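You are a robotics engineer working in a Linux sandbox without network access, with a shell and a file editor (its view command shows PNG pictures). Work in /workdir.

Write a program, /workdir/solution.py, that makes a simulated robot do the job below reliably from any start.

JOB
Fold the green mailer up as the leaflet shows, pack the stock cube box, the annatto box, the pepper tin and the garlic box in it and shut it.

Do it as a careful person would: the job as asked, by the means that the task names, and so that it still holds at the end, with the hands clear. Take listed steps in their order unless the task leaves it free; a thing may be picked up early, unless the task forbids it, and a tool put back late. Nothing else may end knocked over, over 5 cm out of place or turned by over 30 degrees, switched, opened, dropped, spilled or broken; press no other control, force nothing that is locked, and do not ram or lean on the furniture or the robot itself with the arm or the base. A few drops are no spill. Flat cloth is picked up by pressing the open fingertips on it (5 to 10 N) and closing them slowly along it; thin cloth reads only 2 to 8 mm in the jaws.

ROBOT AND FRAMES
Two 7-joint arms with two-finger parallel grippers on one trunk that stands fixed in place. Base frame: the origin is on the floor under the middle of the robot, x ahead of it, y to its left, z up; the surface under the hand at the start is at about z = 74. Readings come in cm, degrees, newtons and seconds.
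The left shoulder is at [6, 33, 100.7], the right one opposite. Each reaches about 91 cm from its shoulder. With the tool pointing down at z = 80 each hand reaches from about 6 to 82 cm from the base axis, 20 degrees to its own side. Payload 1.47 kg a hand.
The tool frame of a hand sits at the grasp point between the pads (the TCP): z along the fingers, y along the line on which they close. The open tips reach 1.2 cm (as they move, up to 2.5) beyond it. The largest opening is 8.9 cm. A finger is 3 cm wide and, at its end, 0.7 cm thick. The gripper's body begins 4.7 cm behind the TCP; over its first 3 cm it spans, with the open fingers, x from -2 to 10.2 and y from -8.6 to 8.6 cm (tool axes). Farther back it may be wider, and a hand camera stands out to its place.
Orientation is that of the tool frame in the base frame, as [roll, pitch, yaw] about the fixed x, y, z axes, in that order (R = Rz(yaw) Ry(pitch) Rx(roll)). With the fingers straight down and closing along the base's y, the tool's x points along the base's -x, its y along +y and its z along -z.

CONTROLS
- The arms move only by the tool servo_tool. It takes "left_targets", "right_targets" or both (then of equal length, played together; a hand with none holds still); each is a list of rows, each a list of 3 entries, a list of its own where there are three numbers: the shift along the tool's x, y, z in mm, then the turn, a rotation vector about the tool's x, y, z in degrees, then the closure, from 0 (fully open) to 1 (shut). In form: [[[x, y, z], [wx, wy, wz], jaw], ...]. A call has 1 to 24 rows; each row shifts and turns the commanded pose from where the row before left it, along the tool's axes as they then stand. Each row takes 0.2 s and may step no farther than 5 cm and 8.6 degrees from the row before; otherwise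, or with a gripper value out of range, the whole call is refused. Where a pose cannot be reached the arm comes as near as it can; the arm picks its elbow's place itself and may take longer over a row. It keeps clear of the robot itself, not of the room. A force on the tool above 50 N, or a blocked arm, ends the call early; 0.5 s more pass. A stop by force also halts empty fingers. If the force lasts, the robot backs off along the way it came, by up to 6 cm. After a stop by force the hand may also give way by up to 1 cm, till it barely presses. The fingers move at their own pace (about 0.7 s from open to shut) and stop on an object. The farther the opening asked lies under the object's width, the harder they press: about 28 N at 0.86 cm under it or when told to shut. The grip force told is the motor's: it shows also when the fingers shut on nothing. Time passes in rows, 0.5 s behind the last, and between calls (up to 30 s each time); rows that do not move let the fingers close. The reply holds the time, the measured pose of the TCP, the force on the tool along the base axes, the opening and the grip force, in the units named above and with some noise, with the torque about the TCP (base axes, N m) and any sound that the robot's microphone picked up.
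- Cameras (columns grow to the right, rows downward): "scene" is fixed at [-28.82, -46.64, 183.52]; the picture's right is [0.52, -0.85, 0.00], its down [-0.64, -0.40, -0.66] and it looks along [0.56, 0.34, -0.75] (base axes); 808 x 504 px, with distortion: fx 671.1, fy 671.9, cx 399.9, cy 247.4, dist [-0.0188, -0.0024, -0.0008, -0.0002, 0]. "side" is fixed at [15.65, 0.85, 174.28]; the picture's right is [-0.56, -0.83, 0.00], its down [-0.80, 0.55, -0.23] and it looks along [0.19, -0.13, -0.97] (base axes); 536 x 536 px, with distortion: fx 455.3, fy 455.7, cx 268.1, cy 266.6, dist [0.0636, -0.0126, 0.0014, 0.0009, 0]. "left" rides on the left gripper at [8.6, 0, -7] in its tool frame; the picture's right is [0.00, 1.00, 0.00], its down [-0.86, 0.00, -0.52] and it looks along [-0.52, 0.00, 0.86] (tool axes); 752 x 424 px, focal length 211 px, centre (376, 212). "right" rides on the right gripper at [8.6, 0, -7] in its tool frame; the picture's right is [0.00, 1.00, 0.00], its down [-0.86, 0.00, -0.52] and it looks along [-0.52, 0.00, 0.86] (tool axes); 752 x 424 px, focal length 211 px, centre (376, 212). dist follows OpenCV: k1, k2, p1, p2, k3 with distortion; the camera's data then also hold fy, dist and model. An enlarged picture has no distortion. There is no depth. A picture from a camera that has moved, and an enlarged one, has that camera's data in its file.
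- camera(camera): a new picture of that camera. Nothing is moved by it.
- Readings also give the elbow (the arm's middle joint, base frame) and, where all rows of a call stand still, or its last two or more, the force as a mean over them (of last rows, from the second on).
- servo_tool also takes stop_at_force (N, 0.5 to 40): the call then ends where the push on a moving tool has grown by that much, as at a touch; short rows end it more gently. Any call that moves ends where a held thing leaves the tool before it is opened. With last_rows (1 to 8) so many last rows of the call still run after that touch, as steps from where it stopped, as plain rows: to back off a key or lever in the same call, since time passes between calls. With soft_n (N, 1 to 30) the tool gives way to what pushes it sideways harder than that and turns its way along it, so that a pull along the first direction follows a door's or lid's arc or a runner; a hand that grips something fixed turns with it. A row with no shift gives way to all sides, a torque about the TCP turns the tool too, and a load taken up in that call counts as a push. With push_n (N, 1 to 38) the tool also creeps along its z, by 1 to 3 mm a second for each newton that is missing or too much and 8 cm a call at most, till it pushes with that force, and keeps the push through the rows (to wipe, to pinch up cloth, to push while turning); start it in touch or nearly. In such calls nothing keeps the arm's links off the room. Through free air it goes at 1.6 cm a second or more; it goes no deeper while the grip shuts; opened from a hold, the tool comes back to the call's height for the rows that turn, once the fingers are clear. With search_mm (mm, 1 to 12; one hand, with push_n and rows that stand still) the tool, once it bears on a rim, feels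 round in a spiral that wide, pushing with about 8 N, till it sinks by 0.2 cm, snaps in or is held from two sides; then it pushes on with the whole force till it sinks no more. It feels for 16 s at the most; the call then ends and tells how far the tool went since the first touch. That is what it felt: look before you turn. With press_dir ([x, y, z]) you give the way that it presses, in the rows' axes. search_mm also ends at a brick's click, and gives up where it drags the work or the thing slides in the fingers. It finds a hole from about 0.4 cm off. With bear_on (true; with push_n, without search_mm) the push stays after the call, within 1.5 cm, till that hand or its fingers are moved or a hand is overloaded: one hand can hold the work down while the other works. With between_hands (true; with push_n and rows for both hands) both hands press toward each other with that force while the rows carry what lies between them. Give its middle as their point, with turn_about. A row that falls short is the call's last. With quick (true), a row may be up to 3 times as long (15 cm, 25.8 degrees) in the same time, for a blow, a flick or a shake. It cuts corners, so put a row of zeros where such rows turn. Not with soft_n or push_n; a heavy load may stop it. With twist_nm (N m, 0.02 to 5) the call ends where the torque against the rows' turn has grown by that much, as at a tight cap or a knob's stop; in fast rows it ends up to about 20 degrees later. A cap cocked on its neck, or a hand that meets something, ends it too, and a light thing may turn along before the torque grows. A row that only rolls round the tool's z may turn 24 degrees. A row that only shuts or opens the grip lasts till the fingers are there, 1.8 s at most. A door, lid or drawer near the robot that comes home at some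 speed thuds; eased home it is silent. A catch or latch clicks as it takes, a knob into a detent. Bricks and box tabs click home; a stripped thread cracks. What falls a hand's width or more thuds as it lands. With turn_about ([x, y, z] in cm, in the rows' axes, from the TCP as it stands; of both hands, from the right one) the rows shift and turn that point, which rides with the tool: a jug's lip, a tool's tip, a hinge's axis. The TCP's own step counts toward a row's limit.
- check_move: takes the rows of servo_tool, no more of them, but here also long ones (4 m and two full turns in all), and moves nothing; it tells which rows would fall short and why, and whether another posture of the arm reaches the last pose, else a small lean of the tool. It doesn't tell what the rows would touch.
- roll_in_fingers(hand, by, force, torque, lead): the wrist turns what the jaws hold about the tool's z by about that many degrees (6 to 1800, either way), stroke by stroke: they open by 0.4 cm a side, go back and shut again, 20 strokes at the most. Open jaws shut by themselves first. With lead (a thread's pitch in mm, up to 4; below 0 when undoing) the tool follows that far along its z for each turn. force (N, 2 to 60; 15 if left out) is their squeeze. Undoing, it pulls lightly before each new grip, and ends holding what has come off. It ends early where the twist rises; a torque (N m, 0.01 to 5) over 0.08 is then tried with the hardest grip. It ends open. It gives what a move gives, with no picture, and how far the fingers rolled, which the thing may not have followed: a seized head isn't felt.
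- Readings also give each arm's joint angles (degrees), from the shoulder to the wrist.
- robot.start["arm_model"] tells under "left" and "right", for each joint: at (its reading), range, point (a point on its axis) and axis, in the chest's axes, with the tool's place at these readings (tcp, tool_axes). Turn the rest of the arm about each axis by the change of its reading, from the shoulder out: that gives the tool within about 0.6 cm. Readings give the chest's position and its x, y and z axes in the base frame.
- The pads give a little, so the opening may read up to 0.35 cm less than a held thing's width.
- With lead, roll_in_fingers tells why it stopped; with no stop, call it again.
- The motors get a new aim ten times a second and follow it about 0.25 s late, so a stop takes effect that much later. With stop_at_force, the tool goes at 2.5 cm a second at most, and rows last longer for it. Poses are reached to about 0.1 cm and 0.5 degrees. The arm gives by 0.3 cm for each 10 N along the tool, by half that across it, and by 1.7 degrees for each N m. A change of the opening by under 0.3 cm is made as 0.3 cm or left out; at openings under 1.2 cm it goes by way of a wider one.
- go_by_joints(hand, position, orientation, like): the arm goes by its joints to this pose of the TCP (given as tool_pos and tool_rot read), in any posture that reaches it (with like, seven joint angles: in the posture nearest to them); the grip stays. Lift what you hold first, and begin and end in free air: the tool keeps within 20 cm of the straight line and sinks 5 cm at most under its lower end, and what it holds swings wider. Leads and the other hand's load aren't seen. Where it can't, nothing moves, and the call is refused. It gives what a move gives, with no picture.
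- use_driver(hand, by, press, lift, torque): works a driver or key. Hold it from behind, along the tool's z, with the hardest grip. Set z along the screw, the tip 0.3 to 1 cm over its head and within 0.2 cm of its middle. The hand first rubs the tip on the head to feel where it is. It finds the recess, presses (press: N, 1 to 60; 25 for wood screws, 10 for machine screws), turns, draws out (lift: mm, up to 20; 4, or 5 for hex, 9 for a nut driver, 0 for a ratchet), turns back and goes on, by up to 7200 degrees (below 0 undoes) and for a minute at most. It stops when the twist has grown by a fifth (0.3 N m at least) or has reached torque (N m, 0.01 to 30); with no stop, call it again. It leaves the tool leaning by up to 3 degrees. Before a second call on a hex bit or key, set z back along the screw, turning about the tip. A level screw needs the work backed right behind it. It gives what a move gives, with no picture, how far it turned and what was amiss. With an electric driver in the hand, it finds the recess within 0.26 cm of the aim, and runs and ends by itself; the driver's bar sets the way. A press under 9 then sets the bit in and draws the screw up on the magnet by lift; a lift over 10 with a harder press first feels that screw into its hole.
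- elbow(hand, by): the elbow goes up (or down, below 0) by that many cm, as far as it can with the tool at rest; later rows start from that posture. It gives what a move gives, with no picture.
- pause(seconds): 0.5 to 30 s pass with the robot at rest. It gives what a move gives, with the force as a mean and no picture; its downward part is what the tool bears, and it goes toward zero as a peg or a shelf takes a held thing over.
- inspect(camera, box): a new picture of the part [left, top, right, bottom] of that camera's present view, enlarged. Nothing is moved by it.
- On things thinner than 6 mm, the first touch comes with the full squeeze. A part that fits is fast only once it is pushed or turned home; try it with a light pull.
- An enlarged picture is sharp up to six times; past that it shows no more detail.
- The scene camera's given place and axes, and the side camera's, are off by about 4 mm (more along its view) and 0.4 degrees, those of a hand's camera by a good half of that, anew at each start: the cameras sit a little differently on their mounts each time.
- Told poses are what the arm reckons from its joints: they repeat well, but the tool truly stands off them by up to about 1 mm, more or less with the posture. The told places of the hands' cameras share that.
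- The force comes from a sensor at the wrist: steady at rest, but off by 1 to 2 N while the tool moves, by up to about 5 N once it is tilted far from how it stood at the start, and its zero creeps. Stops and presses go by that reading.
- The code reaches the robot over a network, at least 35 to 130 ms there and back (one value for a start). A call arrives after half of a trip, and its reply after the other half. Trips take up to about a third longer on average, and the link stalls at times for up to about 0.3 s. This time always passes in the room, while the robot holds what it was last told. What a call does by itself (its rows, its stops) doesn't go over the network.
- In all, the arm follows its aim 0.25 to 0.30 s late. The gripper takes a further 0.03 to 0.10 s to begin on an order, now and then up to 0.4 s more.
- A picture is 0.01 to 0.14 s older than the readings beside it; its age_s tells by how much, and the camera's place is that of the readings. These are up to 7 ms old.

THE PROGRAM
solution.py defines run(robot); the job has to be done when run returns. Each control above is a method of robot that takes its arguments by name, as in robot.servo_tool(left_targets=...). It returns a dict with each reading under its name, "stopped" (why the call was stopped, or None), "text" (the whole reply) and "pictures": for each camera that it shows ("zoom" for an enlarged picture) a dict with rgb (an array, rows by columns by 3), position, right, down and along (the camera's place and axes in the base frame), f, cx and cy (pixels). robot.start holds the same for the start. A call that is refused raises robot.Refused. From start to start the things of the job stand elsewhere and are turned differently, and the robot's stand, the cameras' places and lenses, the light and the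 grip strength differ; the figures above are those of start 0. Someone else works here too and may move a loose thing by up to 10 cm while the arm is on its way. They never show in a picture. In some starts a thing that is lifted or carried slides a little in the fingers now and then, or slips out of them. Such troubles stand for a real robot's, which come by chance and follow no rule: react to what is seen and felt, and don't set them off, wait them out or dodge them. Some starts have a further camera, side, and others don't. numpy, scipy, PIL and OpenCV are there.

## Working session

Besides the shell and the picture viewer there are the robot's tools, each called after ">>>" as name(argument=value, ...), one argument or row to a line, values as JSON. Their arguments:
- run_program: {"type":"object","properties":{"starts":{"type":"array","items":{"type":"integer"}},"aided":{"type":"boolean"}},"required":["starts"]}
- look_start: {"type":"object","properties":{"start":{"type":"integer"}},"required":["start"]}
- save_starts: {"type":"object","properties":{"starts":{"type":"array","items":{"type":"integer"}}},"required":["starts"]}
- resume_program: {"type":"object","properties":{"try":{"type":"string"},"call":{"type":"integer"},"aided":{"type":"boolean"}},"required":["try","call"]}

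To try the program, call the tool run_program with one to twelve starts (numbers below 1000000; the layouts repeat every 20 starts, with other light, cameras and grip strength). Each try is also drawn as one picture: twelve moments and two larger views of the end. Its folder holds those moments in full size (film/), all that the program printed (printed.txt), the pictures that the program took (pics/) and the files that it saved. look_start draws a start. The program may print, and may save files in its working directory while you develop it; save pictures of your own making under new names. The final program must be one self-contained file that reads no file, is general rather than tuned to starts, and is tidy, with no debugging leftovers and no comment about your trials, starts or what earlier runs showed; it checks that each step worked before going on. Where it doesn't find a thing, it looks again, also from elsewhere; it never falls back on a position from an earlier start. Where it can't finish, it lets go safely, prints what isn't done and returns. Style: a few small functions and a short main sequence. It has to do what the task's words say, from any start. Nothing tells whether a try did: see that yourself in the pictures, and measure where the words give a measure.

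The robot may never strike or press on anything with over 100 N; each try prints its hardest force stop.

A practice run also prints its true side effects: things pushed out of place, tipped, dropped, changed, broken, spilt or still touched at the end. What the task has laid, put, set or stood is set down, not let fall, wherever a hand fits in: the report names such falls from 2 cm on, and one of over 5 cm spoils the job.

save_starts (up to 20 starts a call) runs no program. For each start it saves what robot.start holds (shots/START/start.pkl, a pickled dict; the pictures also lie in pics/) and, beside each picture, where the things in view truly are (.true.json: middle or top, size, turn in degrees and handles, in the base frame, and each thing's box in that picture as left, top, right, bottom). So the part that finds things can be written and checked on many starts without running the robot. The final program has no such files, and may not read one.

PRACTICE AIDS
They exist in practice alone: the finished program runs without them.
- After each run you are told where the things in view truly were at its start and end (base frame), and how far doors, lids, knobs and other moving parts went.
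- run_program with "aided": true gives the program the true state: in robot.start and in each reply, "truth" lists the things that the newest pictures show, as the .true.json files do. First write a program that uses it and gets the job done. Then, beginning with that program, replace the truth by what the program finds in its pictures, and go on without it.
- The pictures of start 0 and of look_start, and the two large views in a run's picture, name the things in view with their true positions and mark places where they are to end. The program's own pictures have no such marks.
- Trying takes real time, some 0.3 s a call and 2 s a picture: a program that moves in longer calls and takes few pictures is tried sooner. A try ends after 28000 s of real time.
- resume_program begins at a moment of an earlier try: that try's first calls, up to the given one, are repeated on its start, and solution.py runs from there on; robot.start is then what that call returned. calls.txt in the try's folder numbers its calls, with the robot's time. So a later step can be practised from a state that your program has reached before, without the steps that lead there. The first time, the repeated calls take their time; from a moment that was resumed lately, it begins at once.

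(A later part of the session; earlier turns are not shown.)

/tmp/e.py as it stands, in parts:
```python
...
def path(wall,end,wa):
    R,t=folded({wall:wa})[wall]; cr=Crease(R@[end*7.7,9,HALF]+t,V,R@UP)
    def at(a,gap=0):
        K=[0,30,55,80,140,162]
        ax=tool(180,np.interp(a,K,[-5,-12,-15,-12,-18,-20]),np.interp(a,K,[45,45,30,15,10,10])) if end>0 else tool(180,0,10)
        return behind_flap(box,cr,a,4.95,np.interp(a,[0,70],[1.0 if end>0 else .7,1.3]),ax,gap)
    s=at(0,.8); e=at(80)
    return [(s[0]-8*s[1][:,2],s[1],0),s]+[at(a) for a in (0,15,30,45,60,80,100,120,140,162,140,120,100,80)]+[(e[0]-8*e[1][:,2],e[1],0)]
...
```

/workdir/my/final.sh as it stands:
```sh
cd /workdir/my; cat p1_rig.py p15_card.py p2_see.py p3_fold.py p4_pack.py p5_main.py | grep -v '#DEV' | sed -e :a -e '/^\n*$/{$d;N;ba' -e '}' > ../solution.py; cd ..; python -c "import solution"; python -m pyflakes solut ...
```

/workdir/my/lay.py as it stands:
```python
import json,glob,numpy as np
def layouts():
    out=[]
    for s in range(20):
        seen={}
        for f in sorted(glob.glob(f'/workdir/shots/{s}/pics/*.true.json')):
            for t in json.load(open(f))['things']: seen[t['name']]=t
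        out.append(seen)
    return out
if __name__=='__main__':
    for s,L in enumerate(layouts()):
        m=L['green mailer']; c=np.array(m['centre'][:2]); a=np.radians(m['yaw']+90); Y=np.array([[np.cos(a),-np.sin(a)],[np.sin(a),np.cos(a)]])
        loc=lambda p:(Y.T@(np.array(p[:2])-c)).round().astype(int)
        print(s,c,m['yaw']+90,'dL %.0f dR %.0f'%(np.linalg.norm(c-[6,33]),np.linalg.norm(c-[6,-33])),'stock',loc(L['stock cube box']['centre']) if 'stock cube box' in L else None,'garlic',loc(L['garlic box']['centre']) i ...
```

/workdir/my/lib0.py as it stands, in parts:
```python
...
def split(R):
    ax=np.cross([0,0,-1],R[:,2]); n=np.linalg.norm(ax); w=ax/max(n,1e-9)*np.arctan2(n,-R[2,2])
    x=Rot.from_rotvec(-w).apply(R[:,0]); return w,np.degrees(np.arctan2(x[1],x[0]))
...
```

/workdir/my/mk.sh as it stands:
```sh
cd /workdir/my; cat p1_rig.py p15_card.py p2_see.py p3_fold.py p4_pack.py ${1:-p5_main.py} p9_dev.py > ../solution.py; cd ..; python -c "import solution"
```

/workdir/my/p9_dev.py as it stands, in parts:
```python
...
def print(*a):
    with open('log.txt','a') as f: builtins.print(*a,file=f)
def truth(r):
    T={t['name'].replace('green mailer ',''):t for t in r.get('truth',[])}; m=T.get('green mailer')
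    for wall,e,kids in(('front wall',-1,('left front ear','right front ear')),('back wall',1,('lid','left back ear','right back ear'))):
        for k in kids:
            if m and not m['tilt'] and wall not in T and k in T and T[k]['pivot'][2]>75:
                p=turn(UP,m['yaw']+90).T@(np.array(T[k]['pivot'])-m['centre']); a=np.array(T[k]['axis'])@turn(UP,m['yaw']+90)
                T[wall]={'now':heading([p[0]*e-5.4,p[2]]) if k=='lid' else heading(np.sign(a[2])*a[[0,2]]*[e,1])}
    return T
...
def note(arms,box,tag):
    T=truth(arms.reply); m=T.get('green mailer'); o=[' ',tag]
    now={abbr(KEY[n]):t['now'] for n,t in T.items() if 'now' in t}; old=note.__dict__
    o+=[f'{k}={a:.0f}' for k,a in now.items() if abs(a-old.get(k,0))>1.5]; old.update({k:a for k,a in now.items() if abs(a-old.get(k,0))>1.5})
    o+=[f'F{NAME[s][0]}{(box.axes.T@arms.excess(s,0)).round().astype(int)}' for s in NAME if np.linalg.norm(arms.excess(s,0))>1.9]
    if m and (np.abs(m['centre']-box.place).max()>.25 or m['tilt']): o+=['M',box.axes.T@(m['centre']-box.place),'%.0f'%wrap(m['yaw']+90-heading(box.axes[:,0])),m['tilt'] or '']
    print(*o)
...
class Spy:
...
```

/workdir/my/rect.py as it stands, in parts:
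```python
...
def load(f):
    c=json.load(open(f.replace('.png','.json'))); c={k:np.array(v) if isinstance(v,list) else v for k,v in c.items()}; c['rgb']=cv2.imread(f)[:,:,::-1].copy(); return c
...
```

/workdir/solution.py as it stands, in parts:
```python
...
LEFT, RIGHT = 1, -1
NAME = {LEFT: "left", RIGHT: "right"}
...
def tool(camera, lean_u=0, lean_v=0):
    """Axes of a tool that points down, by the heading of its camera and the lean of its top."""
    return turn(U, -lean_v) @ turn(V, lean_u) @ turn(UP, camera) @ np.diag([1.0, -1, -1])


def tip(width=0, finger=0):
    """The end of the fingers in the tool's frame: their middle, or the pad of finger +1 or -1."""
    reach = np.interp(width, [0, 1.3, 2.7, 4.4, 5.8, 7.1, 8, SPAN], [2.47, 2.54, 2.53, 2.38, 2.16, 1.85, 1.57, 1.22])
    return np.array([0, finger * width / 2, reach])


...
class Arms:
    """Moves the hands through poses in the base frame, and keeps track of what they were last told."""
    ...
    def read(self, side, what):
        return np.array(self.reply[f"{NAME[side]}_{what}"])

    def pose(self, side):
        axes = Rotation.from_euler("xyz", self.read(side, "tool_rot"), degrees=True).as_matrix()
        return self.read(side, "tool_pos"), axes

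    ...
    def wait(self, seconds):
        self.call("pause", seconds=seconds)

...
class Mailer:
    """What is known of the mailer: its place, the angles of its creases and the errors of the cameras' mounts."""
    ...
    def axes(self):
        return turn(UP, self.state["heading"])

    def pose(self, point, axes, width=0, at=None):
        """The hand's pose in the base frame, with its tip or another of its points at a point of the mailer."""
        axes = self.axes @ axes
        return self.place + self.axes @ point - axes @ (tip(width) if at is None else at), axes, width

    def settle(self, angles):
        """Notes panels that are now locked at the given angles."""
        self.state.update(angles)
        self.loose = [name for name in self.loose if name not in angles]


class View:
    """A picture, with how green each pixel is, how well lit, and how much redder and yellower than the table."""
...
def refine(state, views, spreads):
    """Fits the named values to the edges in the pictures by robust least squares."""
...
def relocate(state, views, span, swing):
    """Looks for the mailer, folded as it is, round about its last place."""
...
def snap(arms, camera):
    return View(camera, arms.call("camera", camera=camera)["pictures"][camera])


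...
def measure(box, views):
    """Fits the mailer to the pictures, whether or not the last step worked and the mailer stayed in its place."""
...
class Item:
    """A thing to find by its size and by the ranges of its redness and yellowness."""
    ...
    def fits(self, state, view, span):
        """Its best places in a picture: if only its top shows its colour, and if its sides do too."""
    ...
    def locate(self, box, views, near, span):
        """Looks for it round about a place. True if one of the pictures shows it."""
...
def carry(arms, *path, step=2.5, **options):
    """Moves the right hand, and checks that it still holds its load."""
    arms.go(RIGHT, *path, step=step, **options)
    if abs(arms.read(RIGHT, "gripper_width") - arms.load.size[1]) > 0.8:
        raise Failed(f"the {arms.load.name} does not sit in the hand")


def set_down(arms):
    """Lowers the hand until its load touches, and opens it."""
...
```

View /tmp/m133.png

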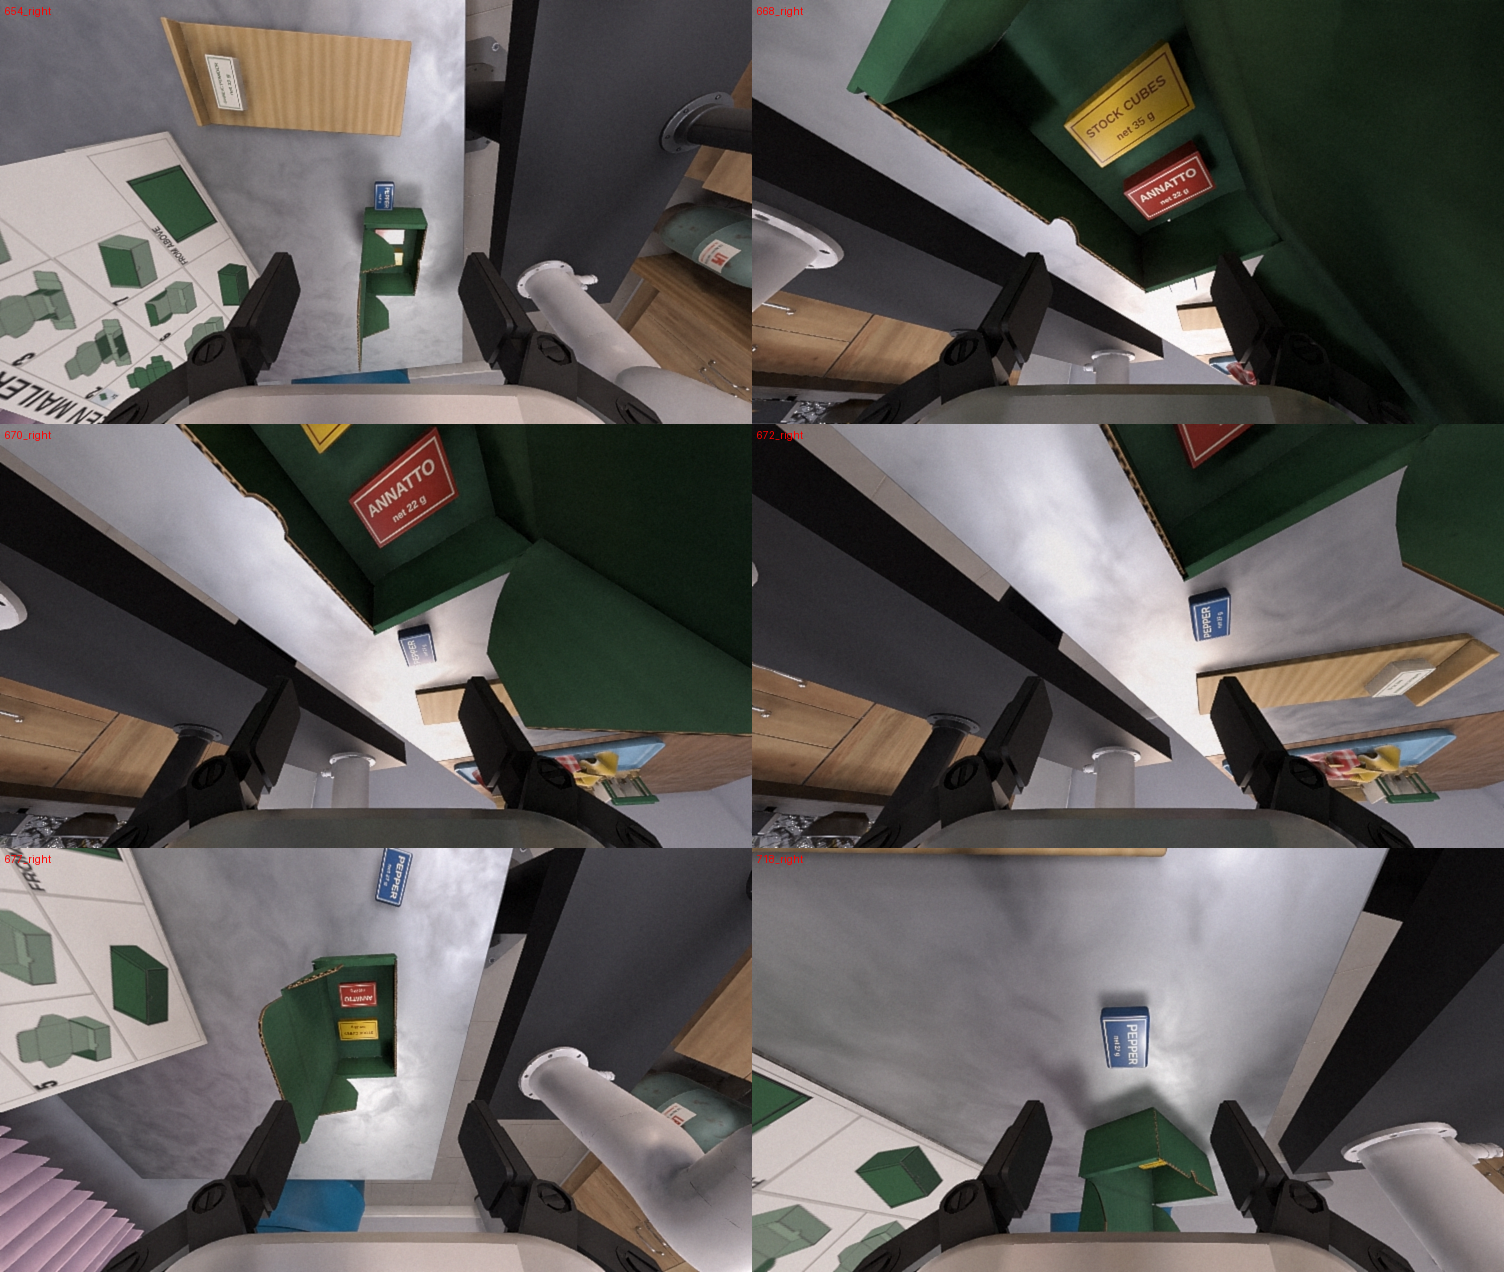

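```bash
cd /workdir && cat > /tmp/r133.py <<'P'
import sys,json,numpy as np; sys.path.insert(0,'/workdir')
import solution as S
from PIL import Image
np.set_printoptions(precision=1,suppress=True)
def view(d,n):
    j=json.load(open(f'{d}/pics/{n}.json')); j={k:np.array(v) if isinstance(v,list) else v for k,v in j.items()}
    j['rgb']=np.array(Image.open(f'{d}/pics/{n}.png').convert('RGB')); return S.View(n.split('_')[1],j)
def tray(x,y,h):
    box=S.Mailer(); box.state.update(x=x,y=y,heading=h)
    box.settle({"front":90,"back":90})
    for s in S.NAME:
        box.settle({(p,s):90 for p in("outer","top","inner","front ear","back ear")}); box.state['wing',s]=93
    return box
if __name__=='__main__':
    d='runs/076_start133'
    box=tray(43,13,0)
    it=S.Item("pepper tin", (5.4, 3.6, 1.6), [(-3, -3), (-0.04, -0.07)])
    for names in (['631_right','633_right','635_left','637_left'],['654_right','656_right','659_left','661_left'],['679_left','681_left','685_right','687_right']):
        V=[view(d,n) for n in names]; box.hoped={('wing',s):93 for s in S.NAME}; S.measure(box,V)
        print(box.place,round(box.state['heading']),[round(box.state[k]) for k in('lid',('wing',1),('wing',-1))])
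        for near,span in ((box.place+box.axes@[-3.8,-13,0],16.5),(box.place+box.axes@[-3.8,-15,0],18.5)):
          for n,v in zip(names,V):
            print('  ',n,[(round(s,2),np.array([f['x'],f['y'],f['heading']]),((np.array([f['x'],f['y'],74])-box.place)@box.axes)[:2]) for s,f in it.fits({**box.state,'x':near[0],'y':near[1]},v,span)])
P
python /tmp/r133.py
```

```text
[44.1 16.3 74. ] 17 [0, 91, 93]
   631_right [(np.float32(0.74), array([41.9, 18.6, 56.6]), array([-1.4,  2.8])), (np.float32(0.76), array([41.8, 18.8, 52.7]), array([-1.5,  3. ]))]
   633_right [(np.float32(0.56), array([41.5, 18.3, 60.5]), array([-1.9,  2.7])), (np.float32(0.66), array([41.5, 18.8, 52.7]), array([-1.8,  3.1]))]
   635_left [(np.float32(0.18), array([43. , 17.1, 16.6]), array([-0.8,  1. ])), (np.float32(0.13), array([41.5, 15.6, 20.4]), array([-2.6,  0. ]))]
   637_left [(np.float32(0.23), array([ 40. ,  19.3, -31.2]), array([-3.1,  4. ])), (np.float32(0.23), array([ 39.7,  19.8, -27.3]), array([-3.2,  4.6]))]
   631_right [(np.float32(0.75), array([41.9, 18.6, 56.6]), array([-1.4,  2.8])), (np.float32(0.76), array([41.7, 18.9, 52.7]), array([-1.5,  3.1]))]
   633_right [(np.float32(0.57), array([41.6, 18.3, 59.2]), array([-1.8,  2.6])), (np.float32(0.67), array([41.4, 18.7, 51.4]), array([-1.8,  3.1]))]
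   635_left [(np.float32(0.17), array([42.1, 19.4, 20.4]), array([-0.9,  3.6])), (np.float32(0.17), array([42.3, 19.9, 16.6]), array([-0.7,  3.9]))]
   637_left [(np.float32(0.23), array([ 39.9,  19.3, -29.9]), array([-3.1,  4.1])), (np.float32(0.23), array([ 39.7,  19.7, -29.9]), array([-3.2,  4.5]))]
[41.  14.7 74. ] -12 [1, 100, 95]
   654_right [(np.float32(0.89), array([  39.9,    1.7, -100. ]), array([  1.7, -12.9])), (np.float32(0.8), array([  39.9,    1.9, -100. ]), array([  1.6, -12.8]))]
   656_right [(np.float32(0.81), array([39.4,  1.7, 75.6]), array([  1.2, -13. ])), (np.float32(0.84), array([39.6,  1.9, 75.6]), array([  1.3, -12.9]))]
   659_left [(np.float32(0.0), array([  16.5,  -15.2, -103.8]), array([-17.6, -34.4])), (np.float32(0.0), array([  16.5,  -15.2, -103.8]), array([-17.6, -34.4]))]
   661_left [(np.float32(0.0), array([  16.5,  -15.2, -103.8]), array([-17.6, -34.4])), (np.float32(0.0), array([  16.5,  -15.2, -103.8]), array([-17.6, -34.4]))]
   654_right [(np.float32(0.9), array([  40. ,    1.8, -100. ]), array([  1.7, -12.8])), (np.float32(0.8), array([  40. ,    2.1, -100. ]), array([  1.7, -12.5]))]
   656_right [(np.float32(0.81), array([39.4,  1.8, 75.6]), array([  1.2, -13. ])), (np.float32(0.84), array([39.7,  2. , 75.6]), array([  1.4, -12.7]))]
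   659_left [(np.float32(0.0), array([  14.1,  -19.1, -103.8]), array([-19.1, -38.8])), (np.float32(0.0), array([  14.1,  -19.1, -103.8]), array([-19.1, -38.8]))]
   661_left [(np.float32(0.0), array([  14.1,  -19.1, -103.8]), array([-19.1, -38.8])), (np.float32(0.0), array([  14.1,  -19.1, -103.8]), array([-19.1, -38.8]))]
[44.5 20.4 74. ] 3 [-1, 87, 77]
   679_left [(np.float32(0.28), array([38.3,  4.6, -0.9]), array([ -7. , -15.5])), (np.float32(0.24), array([37.9,  3.4,  3. ]), array([ -7.5, -16.7]))]
   681_left [(np.float32(0.65), array([39.7,  3.2, 79.2]), array([ -5.7, -17. ])), (np.float32(0.43), array([39.9,  1.9, 79.2]), array([ -5.6, -18.3]))]
   685_right [(np.float32(0.86), array([40. ,  1.7, 75.3]), array([ -5.5, -18.5])), (np.float32(0.92), array([40. ,  2. , 75.3]), array([ -5.5, -18.2]))]
   687_right [(np.float32(0.72), array([39.7,  2.1, 75.3]), array([ -5.7, -18.1])), (np.float32(0.96), array([39.6,  2. , 75.3]), array([ -5.9, -18.2]))]
   679_left [(np.float32(0.27), array([38.4,  4.6, -0.9]), array([ -6.9, -15.5])), (np.float32(0.25), array([37.8,  3.4, -0.9]), array([ -7.6, -16.7]))]
   681_left [(np.float32(0.65), array([39.6,  3.3, 79.2]), array([ -5.8, -16.9])), (np.float32(0.43), array([39.6,  3.9, 79.2]), array([ -5.7, -16.3]))]
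   685_right [(np.float32(0.86), array([39.9,  1.6, 75.3]), array([ -5.5, -18.6])), (np.float32(0.92), array([40.1,  2.1, 75.3]), array([ -5.4, -18.1]))]
   687_right [(np.float32(0.72), array([39.8,  2.2, 75.3]), array([ -5.7, -18. ])), (np.float32(0.96), array([39.6,  2. , 75.3]), array([ -5.8, -18.1]))]
```

```bash
cd /workdir && cat > /tmp/r2.py <<'P'
import sys; sys.path.insert(0,'/tmp')
from r133 import *
import glob,os
d='runs/076_start133'
for p in sorted(glob.glob(d+'/pics/*.json'),key=lambda p:int(os.path.basename(p).split('_')[0])):
    n=os.path.basename(p)[:-5]
    if 470<int(n.split('_')[0])<790 or int(n.split('_')[0])<30:
        j=json.load(open(p)); print(n,np.round(j['position']),end=' | ')
print()
box=tray(43,28,15)
for names in (['595_right','597_right','599_left','601_left'],['631_right','633_right','635_left','637_left']):
    V=[view(d,n) for n in names]; box.hoped={('wing',s):93 for s in S.NAME}; S.measure(box,V)
    print(box.place,round(box.state['heading']),[round(box.state[k]) for k in('lid',('wing',1),('wing',-1))])
P
python /tmp/r2.py; cat my/spots.sh; python - <<'P'
import sys; sys.path.insert(0,'/workdir/my')
from lay import layouts
import numpy as np
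for n,L in enumerate(layouts() if isinstance(layouts(),list) else layouts().values()):
    m=L['green mailer']; P=np.array([L[k]['centre'] for k in('stock cube box','garlic box','annatto box','pepper tin')]).mean(0)
    print(n,np.round(m['centre'][:2]),round((m['yaw']+90+180)%360-180),np.round(P[:2]))
P
```

```text
000_left [ 36.  13. 112.] | 000_scene [-12. 122. 190.] | 000_side [ 20.   9. 173.] | 000_right [ 35. -16. 109.] | 007_left [ 42.  41. 110.] | 008_right [ 42. -17. 110.] | 012_left [35. 34. 97.] | 017_left [ 49.  47. 103.] | 021_left [ 27.  40. 110.] | 025_right [53.  6. 97.] | 472_left [ 30.  44. 110.] | 480_right [39. -4. 88.] | 491_left [ 43.  49. 110.] | 493_left [ 30.  44. 110.] | 501_right [ 57.  -9. 110.] | 503_right [ 43. -14. 110.] | 505_left [ 43.  49. 110.] | 507_left [ 30.  44. 110.] | 515_left [ 43.  49. 110.] | 517_left [ 30.  45. 110.] | 524_right [ 56.  -4. 110.] | 526_right [ 42.  -9. 110.] | 528_left [ 39.  53. 110.] | 530_left [ 28.  48. 110.] | 537_right [37. -2. 88.] | 548_left [ 40.  53. 110.] | 550_left [ 28.  49. 110.] | 559_right [ 55.  -4. 110.] | 561_right [ 42.  -9. 110.] | 563_left [ 40.  53. 110.] | 565_left [ 28.  48. 110.] | 572_right [48. -6. 88.] | 584_left [ 40.  53. 110.] | 586_left [ 28.  49. 110.] | 595_right [ 55.  -4. 110.] | 597_right [ 42.  -9. 110.] | 599_left [ 40.  53. 110.] | 601_left [ 28.  48. 110.] | 609_right [54. -8. 88.] | 620_left [ 40.  53. 110.] | 622_left [ 28.  49. 110.] | 631_right [ 55.  -4. 110.] | 633_right [ 42.  -9. 110.] | 635_left [ 40.  53. 110.] | 637_left [ 28.  48. 110.] | 645_left [ 40.  63. 110.] | 647_left [ 27.  59. 110.] | 654_right [ 38. -15. 110.] | 656_right [ 24. -12. 110.] | 659_left [ 56.  41. 110.] | 661_left [ 42.  44. 110.] | 668_right [48. 28. 88.] | 670_right [45. 20. 91.] |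 672_right [40. 18. 91.] | 677_right [ 42.   8. 110.] | 679_left [ 56.  42. 110.] | 681_left [ 42.  44. 110.] | 685_right [ 38. -15. 110.] | 687_right [ 24. -12. 110.] | 695_left [ 52.  50. 110.] | 697_left [ 38.  50. 110.] | 704_right [ 56.  -2. 110.] | 706_right [ 42.  -7. 110.] | 709_left [ 40.  55. 110.] | 711_left [ 27.  50. 110.] | 718_right [37. -8. 88.] | 729_left [ 40.  55. 110.] | 731_left [ 27.  50. 110.] | 740_right [ 55.  -2. 110.] | 742_right [ 42.  -7. 110.] | 744_left [ 40.  55. 110.] | 746_left [ 27.  50. 110.] | 753_right [62. -9. 88.] | 765_left [ 40.  55. 110.] | 767_left [ 27.  50. 110.] | 776_right [ 55.  -2. 110.] | 778_right [ 42.  -7. 110.] | 780_left [ 40.  55. 110.] | 782_left [ 27.  50. 110.] | 
[41.8 22.4 74. ] 21 [0, 97, 97]
[39.5 31.8 74. ] 15 [1, 99, 95]
cd /workdir; sh my/mk.sh; export OMP_NUM_THREADS=1 OPENBLAS_NUM_THREADS=1; python my/mock.py $(seq 0 19) > my/mock.out; grep -- '->' my/mock.out | sed 's/\[ */[/g;s/  */ /g' | awk '{k=$1; s=$0; sub(/^[0-9]+ /,"",s); split(s,a," -> "); split(a[2],b," \\[-"); if(!(k in o)) o[k]=a[1]; if(l[k]!=b[1]) o[k]=o[k]" > "b[1]; l[k]=b[1]} END{for(k=0;k<20;k++) print k,o[k]}' | sed 's/\.[0-9]*//g;s/[][]//g'; grep -v -- '->' my/mock.out
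0 [34.  6.] -6 [ 45. -32.]
1 [32. 16.] 10 [ 47. -17.]
2 [34. 19.] -23 [ 44. -18.]
3 [37. 24.] -10 [ 54. -17.]
4 [33.  3.] 10 [ 38. -31.]
5 [33. 15.] -3 [ 48. -21.]
6 [35. 16.] 16 [ 43. -27.]
7 [35. 21.] -8 [ 58. -11.]
8 [29. 11.] 7 [ 39. -32.]
9 [40. 23.] -19 [ 54. -11.]
10 [42. 17.] 17 [ 58. -10.]
11 [45. 22.] -21 [ 45. -21.]
12 [33.  5.] -8 [ 53. -22.]
13 [40. 17.] 33 [ 48. -17.]
14 [31. 28.] 3 [50. -5.]
15 [37. 14.] -12 [ 54. -13.]
16 [32. 22.] -1 [ 35. -18.]
17 [32. -2.] 33 [ 44. -33.]
18 [43. 26.] 12 [ 62. -17.]
19 [50. 25.] -13 [ 58. -17.]
```

```bash
cd /workdir && sed -n '552,604p' runs/076_start133/calls.txt | cut -c1-200 | paste - - - ; head -5 runs/076_start133/calls.txt; python - <<'P'
from PIL import Image, ImageDraw
import json, numpy as np
d='runs/076_start133/pics/'
names=['609_right','620_left','622_left','597_right','633_right','635_left']
im=Image.new('RGB',(2*752,3*424))
for i,n in enumerate(names):
    p=Image.open(d+n+'.png').convert('RGB')
    ImageDraw.Draw(p).text((5,5),n,fill='red')
    im.paste(p,(752*(i%2),424*(i//2)))
    print(n,{k:v for k,v in json.load(open(d+n+'.json')).items() if k not in('right','down','along')})
im.save('/tmp/m133.png')
P
```

```text
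552 1136.0 s servo_tool	553 1136.1 s camera	554 1137.9 s servo_tool
555 1141.4 s servo_tool	556 1142.2 s servo_tool	557 1143.8 s servo_tool
558 1145.0 s servo_tool	559 1145.8 s servo_tool	560 1148.0 s servo_tool
561 1150.2 s servo_tool	562 1152.4 s servo_tool	563 1154.6 s servo_tool
564 1154.7 s camera	565 1156.9 s servo_tool	566 1157.0 s camera
567 1158.2 s servo_tool	568 1161.8 s servo_tool	569 1162.9 s servo_tool
570 1164.5 s servo_tool	571 1166.0 s servo_tool	572 1167.6 s servo_tool
573 1173.1 s go_by_joints	574 1174.5 s servo_tool	575 1174.5 s camera
576 1176.2 s servo_tool	577 1176.2 s camera	578 1177.7 s servo_tool
579 1177.8 s camera	580 1179.2 s servo_tool	581 1179.3 s camera
582 1187.9 s go_by_joints	583 1190.1 s servo_tool	584 1193.7 s servo_tool
585 1194.7 s servo_tool	586 1196.4 s servo_tool	587 1198.2 s servo_tool
588 1198.3 s camera	589 1199.9 s servo_tool	590 1200.0 s camera
591 1205.1 s servo_tool	592 1206.9 s servo_tool	593 1208.5 s servo_tool
594 1210.1 s servo_tool	595 1215.4 s go_by_joints	596 1216.8 s servo_tool
597 1216.8 s camera	598 1218.5 s servo_tool	599 1218.5 s camera
600 1220.9 s go_by_joints	601 1222.7 s servo_tool	602 1222.7 s camera
603 1224.4 s servo_tool	604 1224.4 s camera	
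1 5.5 s go_by_joints
2 6.5 s servo_tool
3 12.4 s go_by_joints
4 13.4 s servo_tool
5 13.5 s camera
609_right {'position': [54.02, -8.18, 88.15], 'f': 210.9, 'cx': 376.0, 'cy': 212.0, 'age_s': 0.047}
620_left {'position': [39.91, 53.14, 110.0], 'f': 210.9, 'cx': 376.0, 'cy': 212.0, 'age_s': 0.024}
622_left {'position': [27.65, 48.64, 109.96], 'f': 210.9, 'cx': 376.0, 'cy': 212.0, 'age_s': 0.043}
597_right {'position': [42.18, -9.31, 109.83], 'f': 210.9, 'cx': 376.0, 'cy': 212.0, 'age_s': 0.03}
633_right {'position': [42.27, -9.11, 109.9], 'f': 210.9, 'cx': 376.0, 'cy': 212.0, 'age_s': 0.028}
635_left {'position': [39.66, 53.03, 110.02], 'f': 210.9, 'cx': 376.0, 'cy': 212.0, 'age_s': 0.024}
```

View /tmp/m133.png

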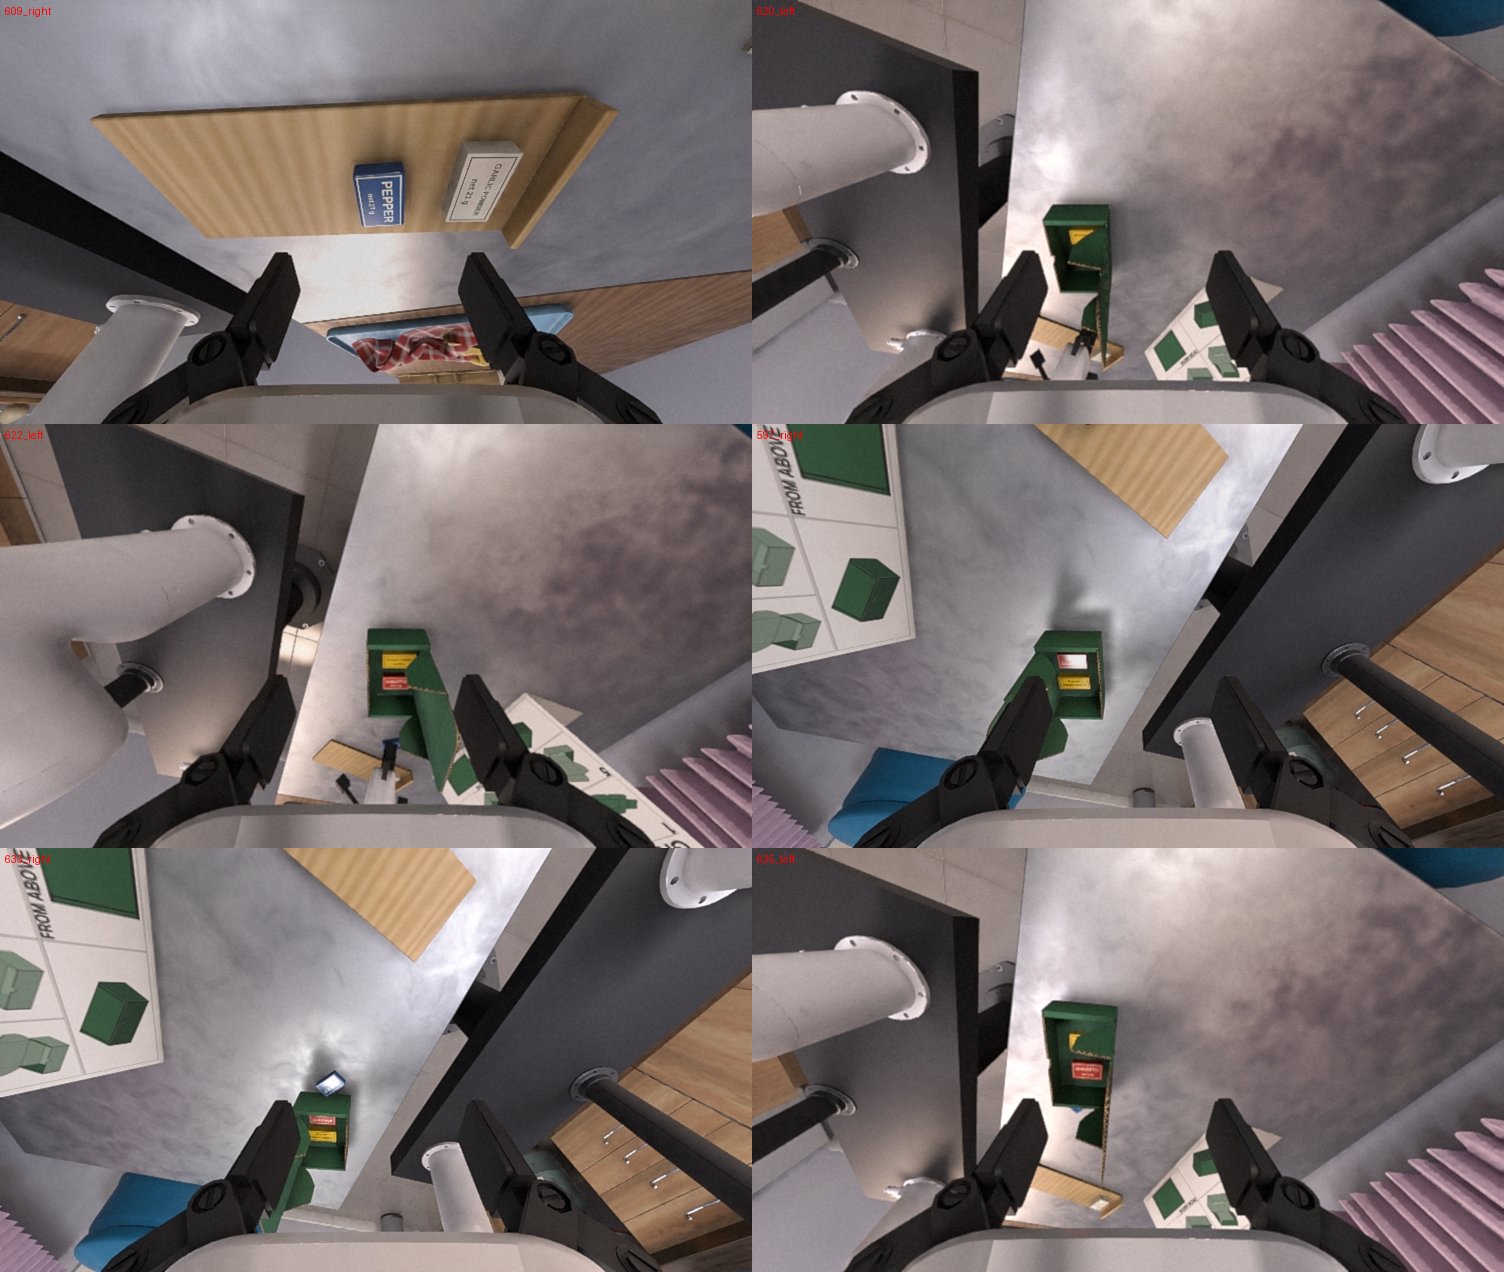

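```bash
cd /workdir && cat > /tmp/mk133.py <<'P'
import sys,pickle,glob,os; sys.path.insert(0,'/tmp')
from r133 import *
d='runs/076_start133'
names=[os.path.basename(p)[:-4] for p in sorted(glob.glob(d+'/pics/0*.png'))][4:]
print(names[:14])
V=[view(d,n) for n in names[:8]]
box=S.Mailer()
box.state=S.refine(S.relocate({**box.state,"x":44,"y":12},V[:2],30,180),V[:2],S.PLACE)
mounts={(c,k):0.25 for c in S.NAME.values() for k in range(6)}
st=S.refine(box.state,V,{**S.PLACE,**mounts})
box=tray(41.8,22.4,21); box.home=np.array([st['x'],st['y'],74]); box.state.update({k:st[k] for k in mounts}); print(box.home,st['heading'])
board=S.Item("seasoning board",(30,12,1),[(0.08,0.15),(0.25,0.45)])
items=[S.Item("stock cube box", (6.6, 3.4, 1.7), [(-0.05, 0.5), (0.35, 3)]),S.Item("annatto box", (5.8, 3.6, 1.7), [(0.3, -0.2), (3, 0.24)]),S.Item("pepper tin", (5.4, 3.6, 1.6), [(-3, -3), (-0.04, -0.07)]),S.Item("garlic box", (6.2, 3.4, 1.6), [(-0.06, 0.035), (0.08, 0.17)], [(-0.06, -0.05), (0.08, 0.17)])]
W=[view(d,n) for n in names[8:10]]
print(board.locate(box,W,box.home+[10,-33,0],20),board.place,board.heading)
for it in items: print(it.name,it.locate(box,W,board.place,15),it.place,it.heading)
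box.hoped={('wing',s):95 for s in S.NAME}
S.measure(box,[view(d,n) for n in['595_right','597_right','599_left','601_left']]); print(box.place,box.state['heading'],[box.state['wing',s] for s in S.NAME])
S.measure(box,[view(d,n) for n in['620_left','622_left']]); print(box.place,box.state['heading'])
items[0].place=box.place+box.axes@[0,3,0]; items[1].place=box.place+box.axes@[0,-3,0]
box.items=[i.__dict__ for i in [board]+items]
s=pickle.load(open('shots/13/start.pkl','rb'))
sh={k:np.array(s['chest position'])+s['arm_model'][S.NAME[k]]['point'][0] for k in S.NAME}; print(sh)
pickle.dump((box.__dict__,sh),open('my/s133.pkl','wb'))
P
python /tmp/mk133.py
cat > my/at133.sh <<'Q'
# builds a dev solution that resumes 076_start133 after call 566 with the code in $1
cd /workdir; sh my/mk.sh; python - "$1" <<'P'
import sys
d=open('/workdir/my/s133.pkl','rb').read()
open('/workdir/solution.py','a').write(f'''
def run(robot):
    import traceback; global SPY,BOX
    SPY=Spy(robot); box=Mailer(); box.__dict__,sh=pickle.loads({d!r})
    arms=Arms.__new__(Arms); arms.robot,arms.reply,arms.clicks,arms.shoulder=SPY,robot.start,0,sh
    SPY.arms=arms; BOX=box; arms.holds={{}}; arms.load=None
    if 'right_tool_pos' not in arms.reply: arms.wait(.5)
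    arms.aim={{s:(*arms.pose(s),float(arms.read(s,"gripper_width"))) for s in NAME}}; arms.zero={{s:np.zeros(3) for s in NAME}}
    its=[Item.__new__(Item) for d in box.items]
    for i,d in zip(its,box.items): i.__dict__=d
    try: trial(arms,box,its[0],its[1:]); print('DONE')
    except Exception: print(traceback.format_exc()[-900:]); note(arms,box,'fail')
'''+open(sys.argv[1]).read())
P
python -c "import solution"
Q
cat > /tmp/t1.py <<'P'
def trial(arms,box,board,items):
    item=items[2]; arms.holds[RIGHT],arms.load=pick,item; arms.aim[RIGHT]=(*arms.aim[RIGHT][:2],0)
    def tell(tag):
        note(arms,box,tag); t=truth(arms.reply).get('pepper tin'); p,R=arms.pose(RIGHT)
        print('    tip',(p+R@tip()-box.place)@box.axes,'w',arms.read(RIGHT,'gripper_width'),t and ((np.array(t['centre'])-box.place)@box.axes,(np.array(t['centre'])-p)@R,t['yaw'],t.get('tilt')))
    tell('start')
    path=[box.pose(point,tool(180,-14)) for point in((-3.8,-15,4.2),(-3.8,-13.5,8),(-3.8,-3,8),(0.2,-3,8),(0.2,-3,5))]
    carry(arms,*path); tell('path'); snap(arms,'right'); snap(arms,'left'); tell('pic')
    set_down(arms); tell('down')
P
sh my/at133.sh /tmp/t1.py
```

```text
['007_left', '008_right', '012_left', '017_left', '021_left', '025_right', '030_right', '034_right', '038_right', '041_right', '054_right', '056_right']
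[39.9 17.2 74. ] 33.48578513236078
True [ 48.6 -17.7  74. ] -14.87970939504541
stock cube box True [ 37.1 -14.5  74. ] 78.65968902988743
annatto box True [ 44.1 -15.8  74. ] 72.50232176311937
pepper tin True [ 50.7 -18.3  74. ] 75.2273615573859
garlic box True [ 57.9 -19.3  74. ] 71.82497954955858
[41.7 22.5 74. ] 19.991239468677385 [np.float64(94.150646036241), np.float64(97.61619696936869)]
[42.  22.3 74. ] 20.836533796547915
{1: array([  6. ,  33. , 100.7]), -1: array([  6. , -33. , 100.7])}
```

```bash
cd /workdir && tail -12 solution.py | cut -c1-200
```

```text
    for i,d in zip(its,box.items): i.__dict__=d
    try: trial(arms,box,its[0],its[1:]); print('DONE')
    except Exception: print(traceback.format_exc()[-900:]); note(arms,box,'fail')
def trial(arms,box,board,items):
    item=items[2]; arms.holds[RIGHT],arms.load=pick,item; arms.aim[RIGHT]=(*arms.aim[RIGHT][:2],0)
    def tell(tag):
        note(arms,box,tag); t=truth(arms.reply).get('pepper tin'); p,R=arms.pose(RIGHT)
        print('    tip',(p+R@tip()-box.place)@box.axes,'w',arms.read(RIGHT,'gripper_width'),t and ((np.array(t['centre'])-box.place)@box.axes,(np.array(t['centre'])-p)@R,t['yaw'],t.get('tilt')))
    tell('start')
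    path=[box.pose(point,tool(180,-14)) for point in((-3.8,-15,4.2),(-3.8,-13.5,8),(-3.8,-3,8),(0.2,-3,8),(0.2,-3,5))]
    carry(arms,*path); tell('path'); snap(arms,'right'); snap(arms,'left'); tell('pic')
    set_down(arms); tell('down')
```

>>> resume_program(
  try="076_start133",
  call=567,
  aided=true,
)

```text
start 133: the program ran to its end; ended at 1165 s after 5 calls; force stops 0; side effects: pepper tin was let fall 4 cm into its place; picture: runs/077_start133/film.png
truly, at the start (base frame, cm): green mailer middle [40.0, 17.2, 74.1], turned -57.0 degrees; stock cube box middle [37.3, -14.8, 75.8], turned -102.0 degrees; green mailer inside top [40.3, 17.4, 74.3], turned -57.0 degrees; annatto box middle [44.3, -15.9, 75.8], turned -109.0 degrees; pepper tin middle [50.8, -18.5, 75.8], turned -103.0 degrees; garlic box middle [57.8, -19.6, 75.8], turned -107.0 degrees; seasoning board middle [48.2, -17.4, 75.6], turned -105.0 degrees; green mailer right outer wall middle [46.7, 7.0, 74.1], turned to -0.0 degrees (shut 90.0, open 0.0); green mailer right back ear middle [53.0, 12.2, 74.1], turned to 0.0 degrees (shut 90.0, open 0.0); green mailer right wall top middle [48.5, 4.3, 74.1], turned to 0.0 degrees (shut 90.0, open 0.0); green mailer back wall middle [47.0, 21.8, 74.1], turned to -0.0 degrees (shut 90.0, open 0.0); green mailer right front ear middle [39.4, 3.3, 74.1], turned to -0.0 degrees (shut 90.0, open 0.0); green mailer front wall middle [33.1, 12.7, 74.1], turned to 0.0 degrees (shut 90.0, open 0.0); green mailer right inner wall middle [50.2, 1.6, 74.1], turned to 0.0 degrees (shut 90.0, open 0.0); green mailer right lid wing middle [59.5, 17.6, 74.1], turned to 0.0 degrees (shut 90.0, open 0.0); green mailer lid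 middle [53.8, 26.2, 74.1], turned to -0.0 degrees (shut 90.0, open 0.0)
truly, at the end (base frame, cm): green mailer middle [39.5, 31.8, 74.1], turned -76.0 degrees; stock cube box middle [39.6, 34.2, 75.1], turned 16.0 degrees; green mailer inside top [39.9, 31.9, 74.3], turned -76.0 degrees; annatto box middle [40.9, 28.3, 75.1], turned 16.0 degrees; pepper tin middle [41.9, 18.4, 74.8], turned 41.0 degrees; garlic box middle [57.9, -19.6, 75.8], turned -107.0 degrees; green mailer right wall top middle [41.6, 23.0, 80.0], turned to 84.6 degrees (shut 90.0, open 0.0); green mailer right outer wall middle [41.7, 22.7, 77.1], turned to 89.5 degrees (shut 90.0, open 0.0); green mailer right inner wall middle [41.5, 23.4, 77.2], turned to 94.7 degrees (shut 90.0, open 0.0); green mailer right lid wing middle [44.6, 24.7, 85.3], turned to 92.4 degrees (shut 90.0, open 0.0); green mailer right back ear middle [44.6, 23.7, 76.9], turned to 89.5 degrees (shut 90.0, open 0.0); green mailer right front ear middle [38.7, 22.3, 76.9], turned to 89.5 degrees (shut 90.0, open 0.0); green mailer lid middle [44.8, 33.1, 85.2], turned to -0.3 degrees (shut 90.0, open 0.0); green mailer back wall middle [44.7, 33.1, 77.1], turned to 89.9 degrees (shut 90.0, open 0.0); green mailer front wall middle [34.2, 30.5, 77.0], turned to 89.6 degrees (shut 90.0, open 0.0); green mailer tuck flap middle [44.8, 33.1, 93.0], turned to 0.6 degrees (shut 90.0, open 0.0)
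truly, parts that move: green mailer right outer wall turns from 90 (shut) to 0 (open) degrees: -0 at the start, -0 to 90.4 on the way, 89.5 at the end; green mailer right back ear turns from 90 (shut) to 0 (open) degrees: 0 at the start, -20.3 to 152 on the way, 89.5 at the end; green mailer right wall top turns from 90 (shut) to 0 (open) degrees: 0 at the start, -0.4 to 99.3 on the way, 84.6 at the end; green mailer back wall turns from 90 (shut) to 0 (open) degrees: -0 at the start, -0.1 to 145 on the way, 89.9 at the end; green mailer right front ear turns from 90 (shut) to 0 (open) degrees: -0 at the start, -7.4 to 153.8 on the way, 89.5 at the end; green mailer front wall turns from 90 (shut) to 0 (open) degrees: 0 at the start, 0 to 140 on the way, 89.6 at the end; green mailer right inner wall turns from 90 (shut) to 0 (open) degrees: 0 at the start, 0 to 108.8 on the way, 94.7 at the end; green mailer right lid wing turns from 90 (shut) to 0 (open) degrees: 0 at the start, 0 to 156.2 on the way, 92.4 at the end
```

```bash
cd /workdir && cat runs/077_start133/log.txt; ls runs/077_start133/pics
```

```text
  start Rt=83 Ro=90 Rfe=90 Ri=96 Rbe=90 Rw=93 Lw=94 front=90 back=90 M [-0.3  0.3  0.1] -1 
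    tip [ -0.3 -23.7   4.2] w 3.59 (array([ -0.1, -23.8,   3.3]), array([-0. , -0.1,  3.4]), 20.0, 11)
  MOVED 1 mailer [41.7, 22.4, 20.0] [39.7, 31.3, 14.0]
  path Rt=84 Ri=95 Fr[ 0 -1  6] M [1.  9.3 0.1] -7 
    tip [ 0.2 -2.8  5.4] w 3.59 (array([ 0.5, -2.8,  4.4]), array([-0. ,  0. ,  3.5]), 21.0, 11)
  pic Fr[ 0 -1  6] M [1.  9.3 0.1] -7 
    tip [ 0.2 -2.8  5.4] w 3.59 (array([ 0.5, -2.8,  4.4]), array([-0. ,  0. ,  3.5]), 21.0, 11)
set 5.3
  MOVED 5 pepper tin [43.5, 19.7, 78.4] [41.9, 18.4, 74.8]
  down M [1.  9.8 0.1] -7 
    tip [ 0.2 -3.   5.3] w 4.81 (array([-1.5, -3.6,  0.8]), array([ 2.7, -0.6,  6.4]), 41.0, 0)
DONE
626_right.json
626_right.png
627_left.json
627_left.png
```

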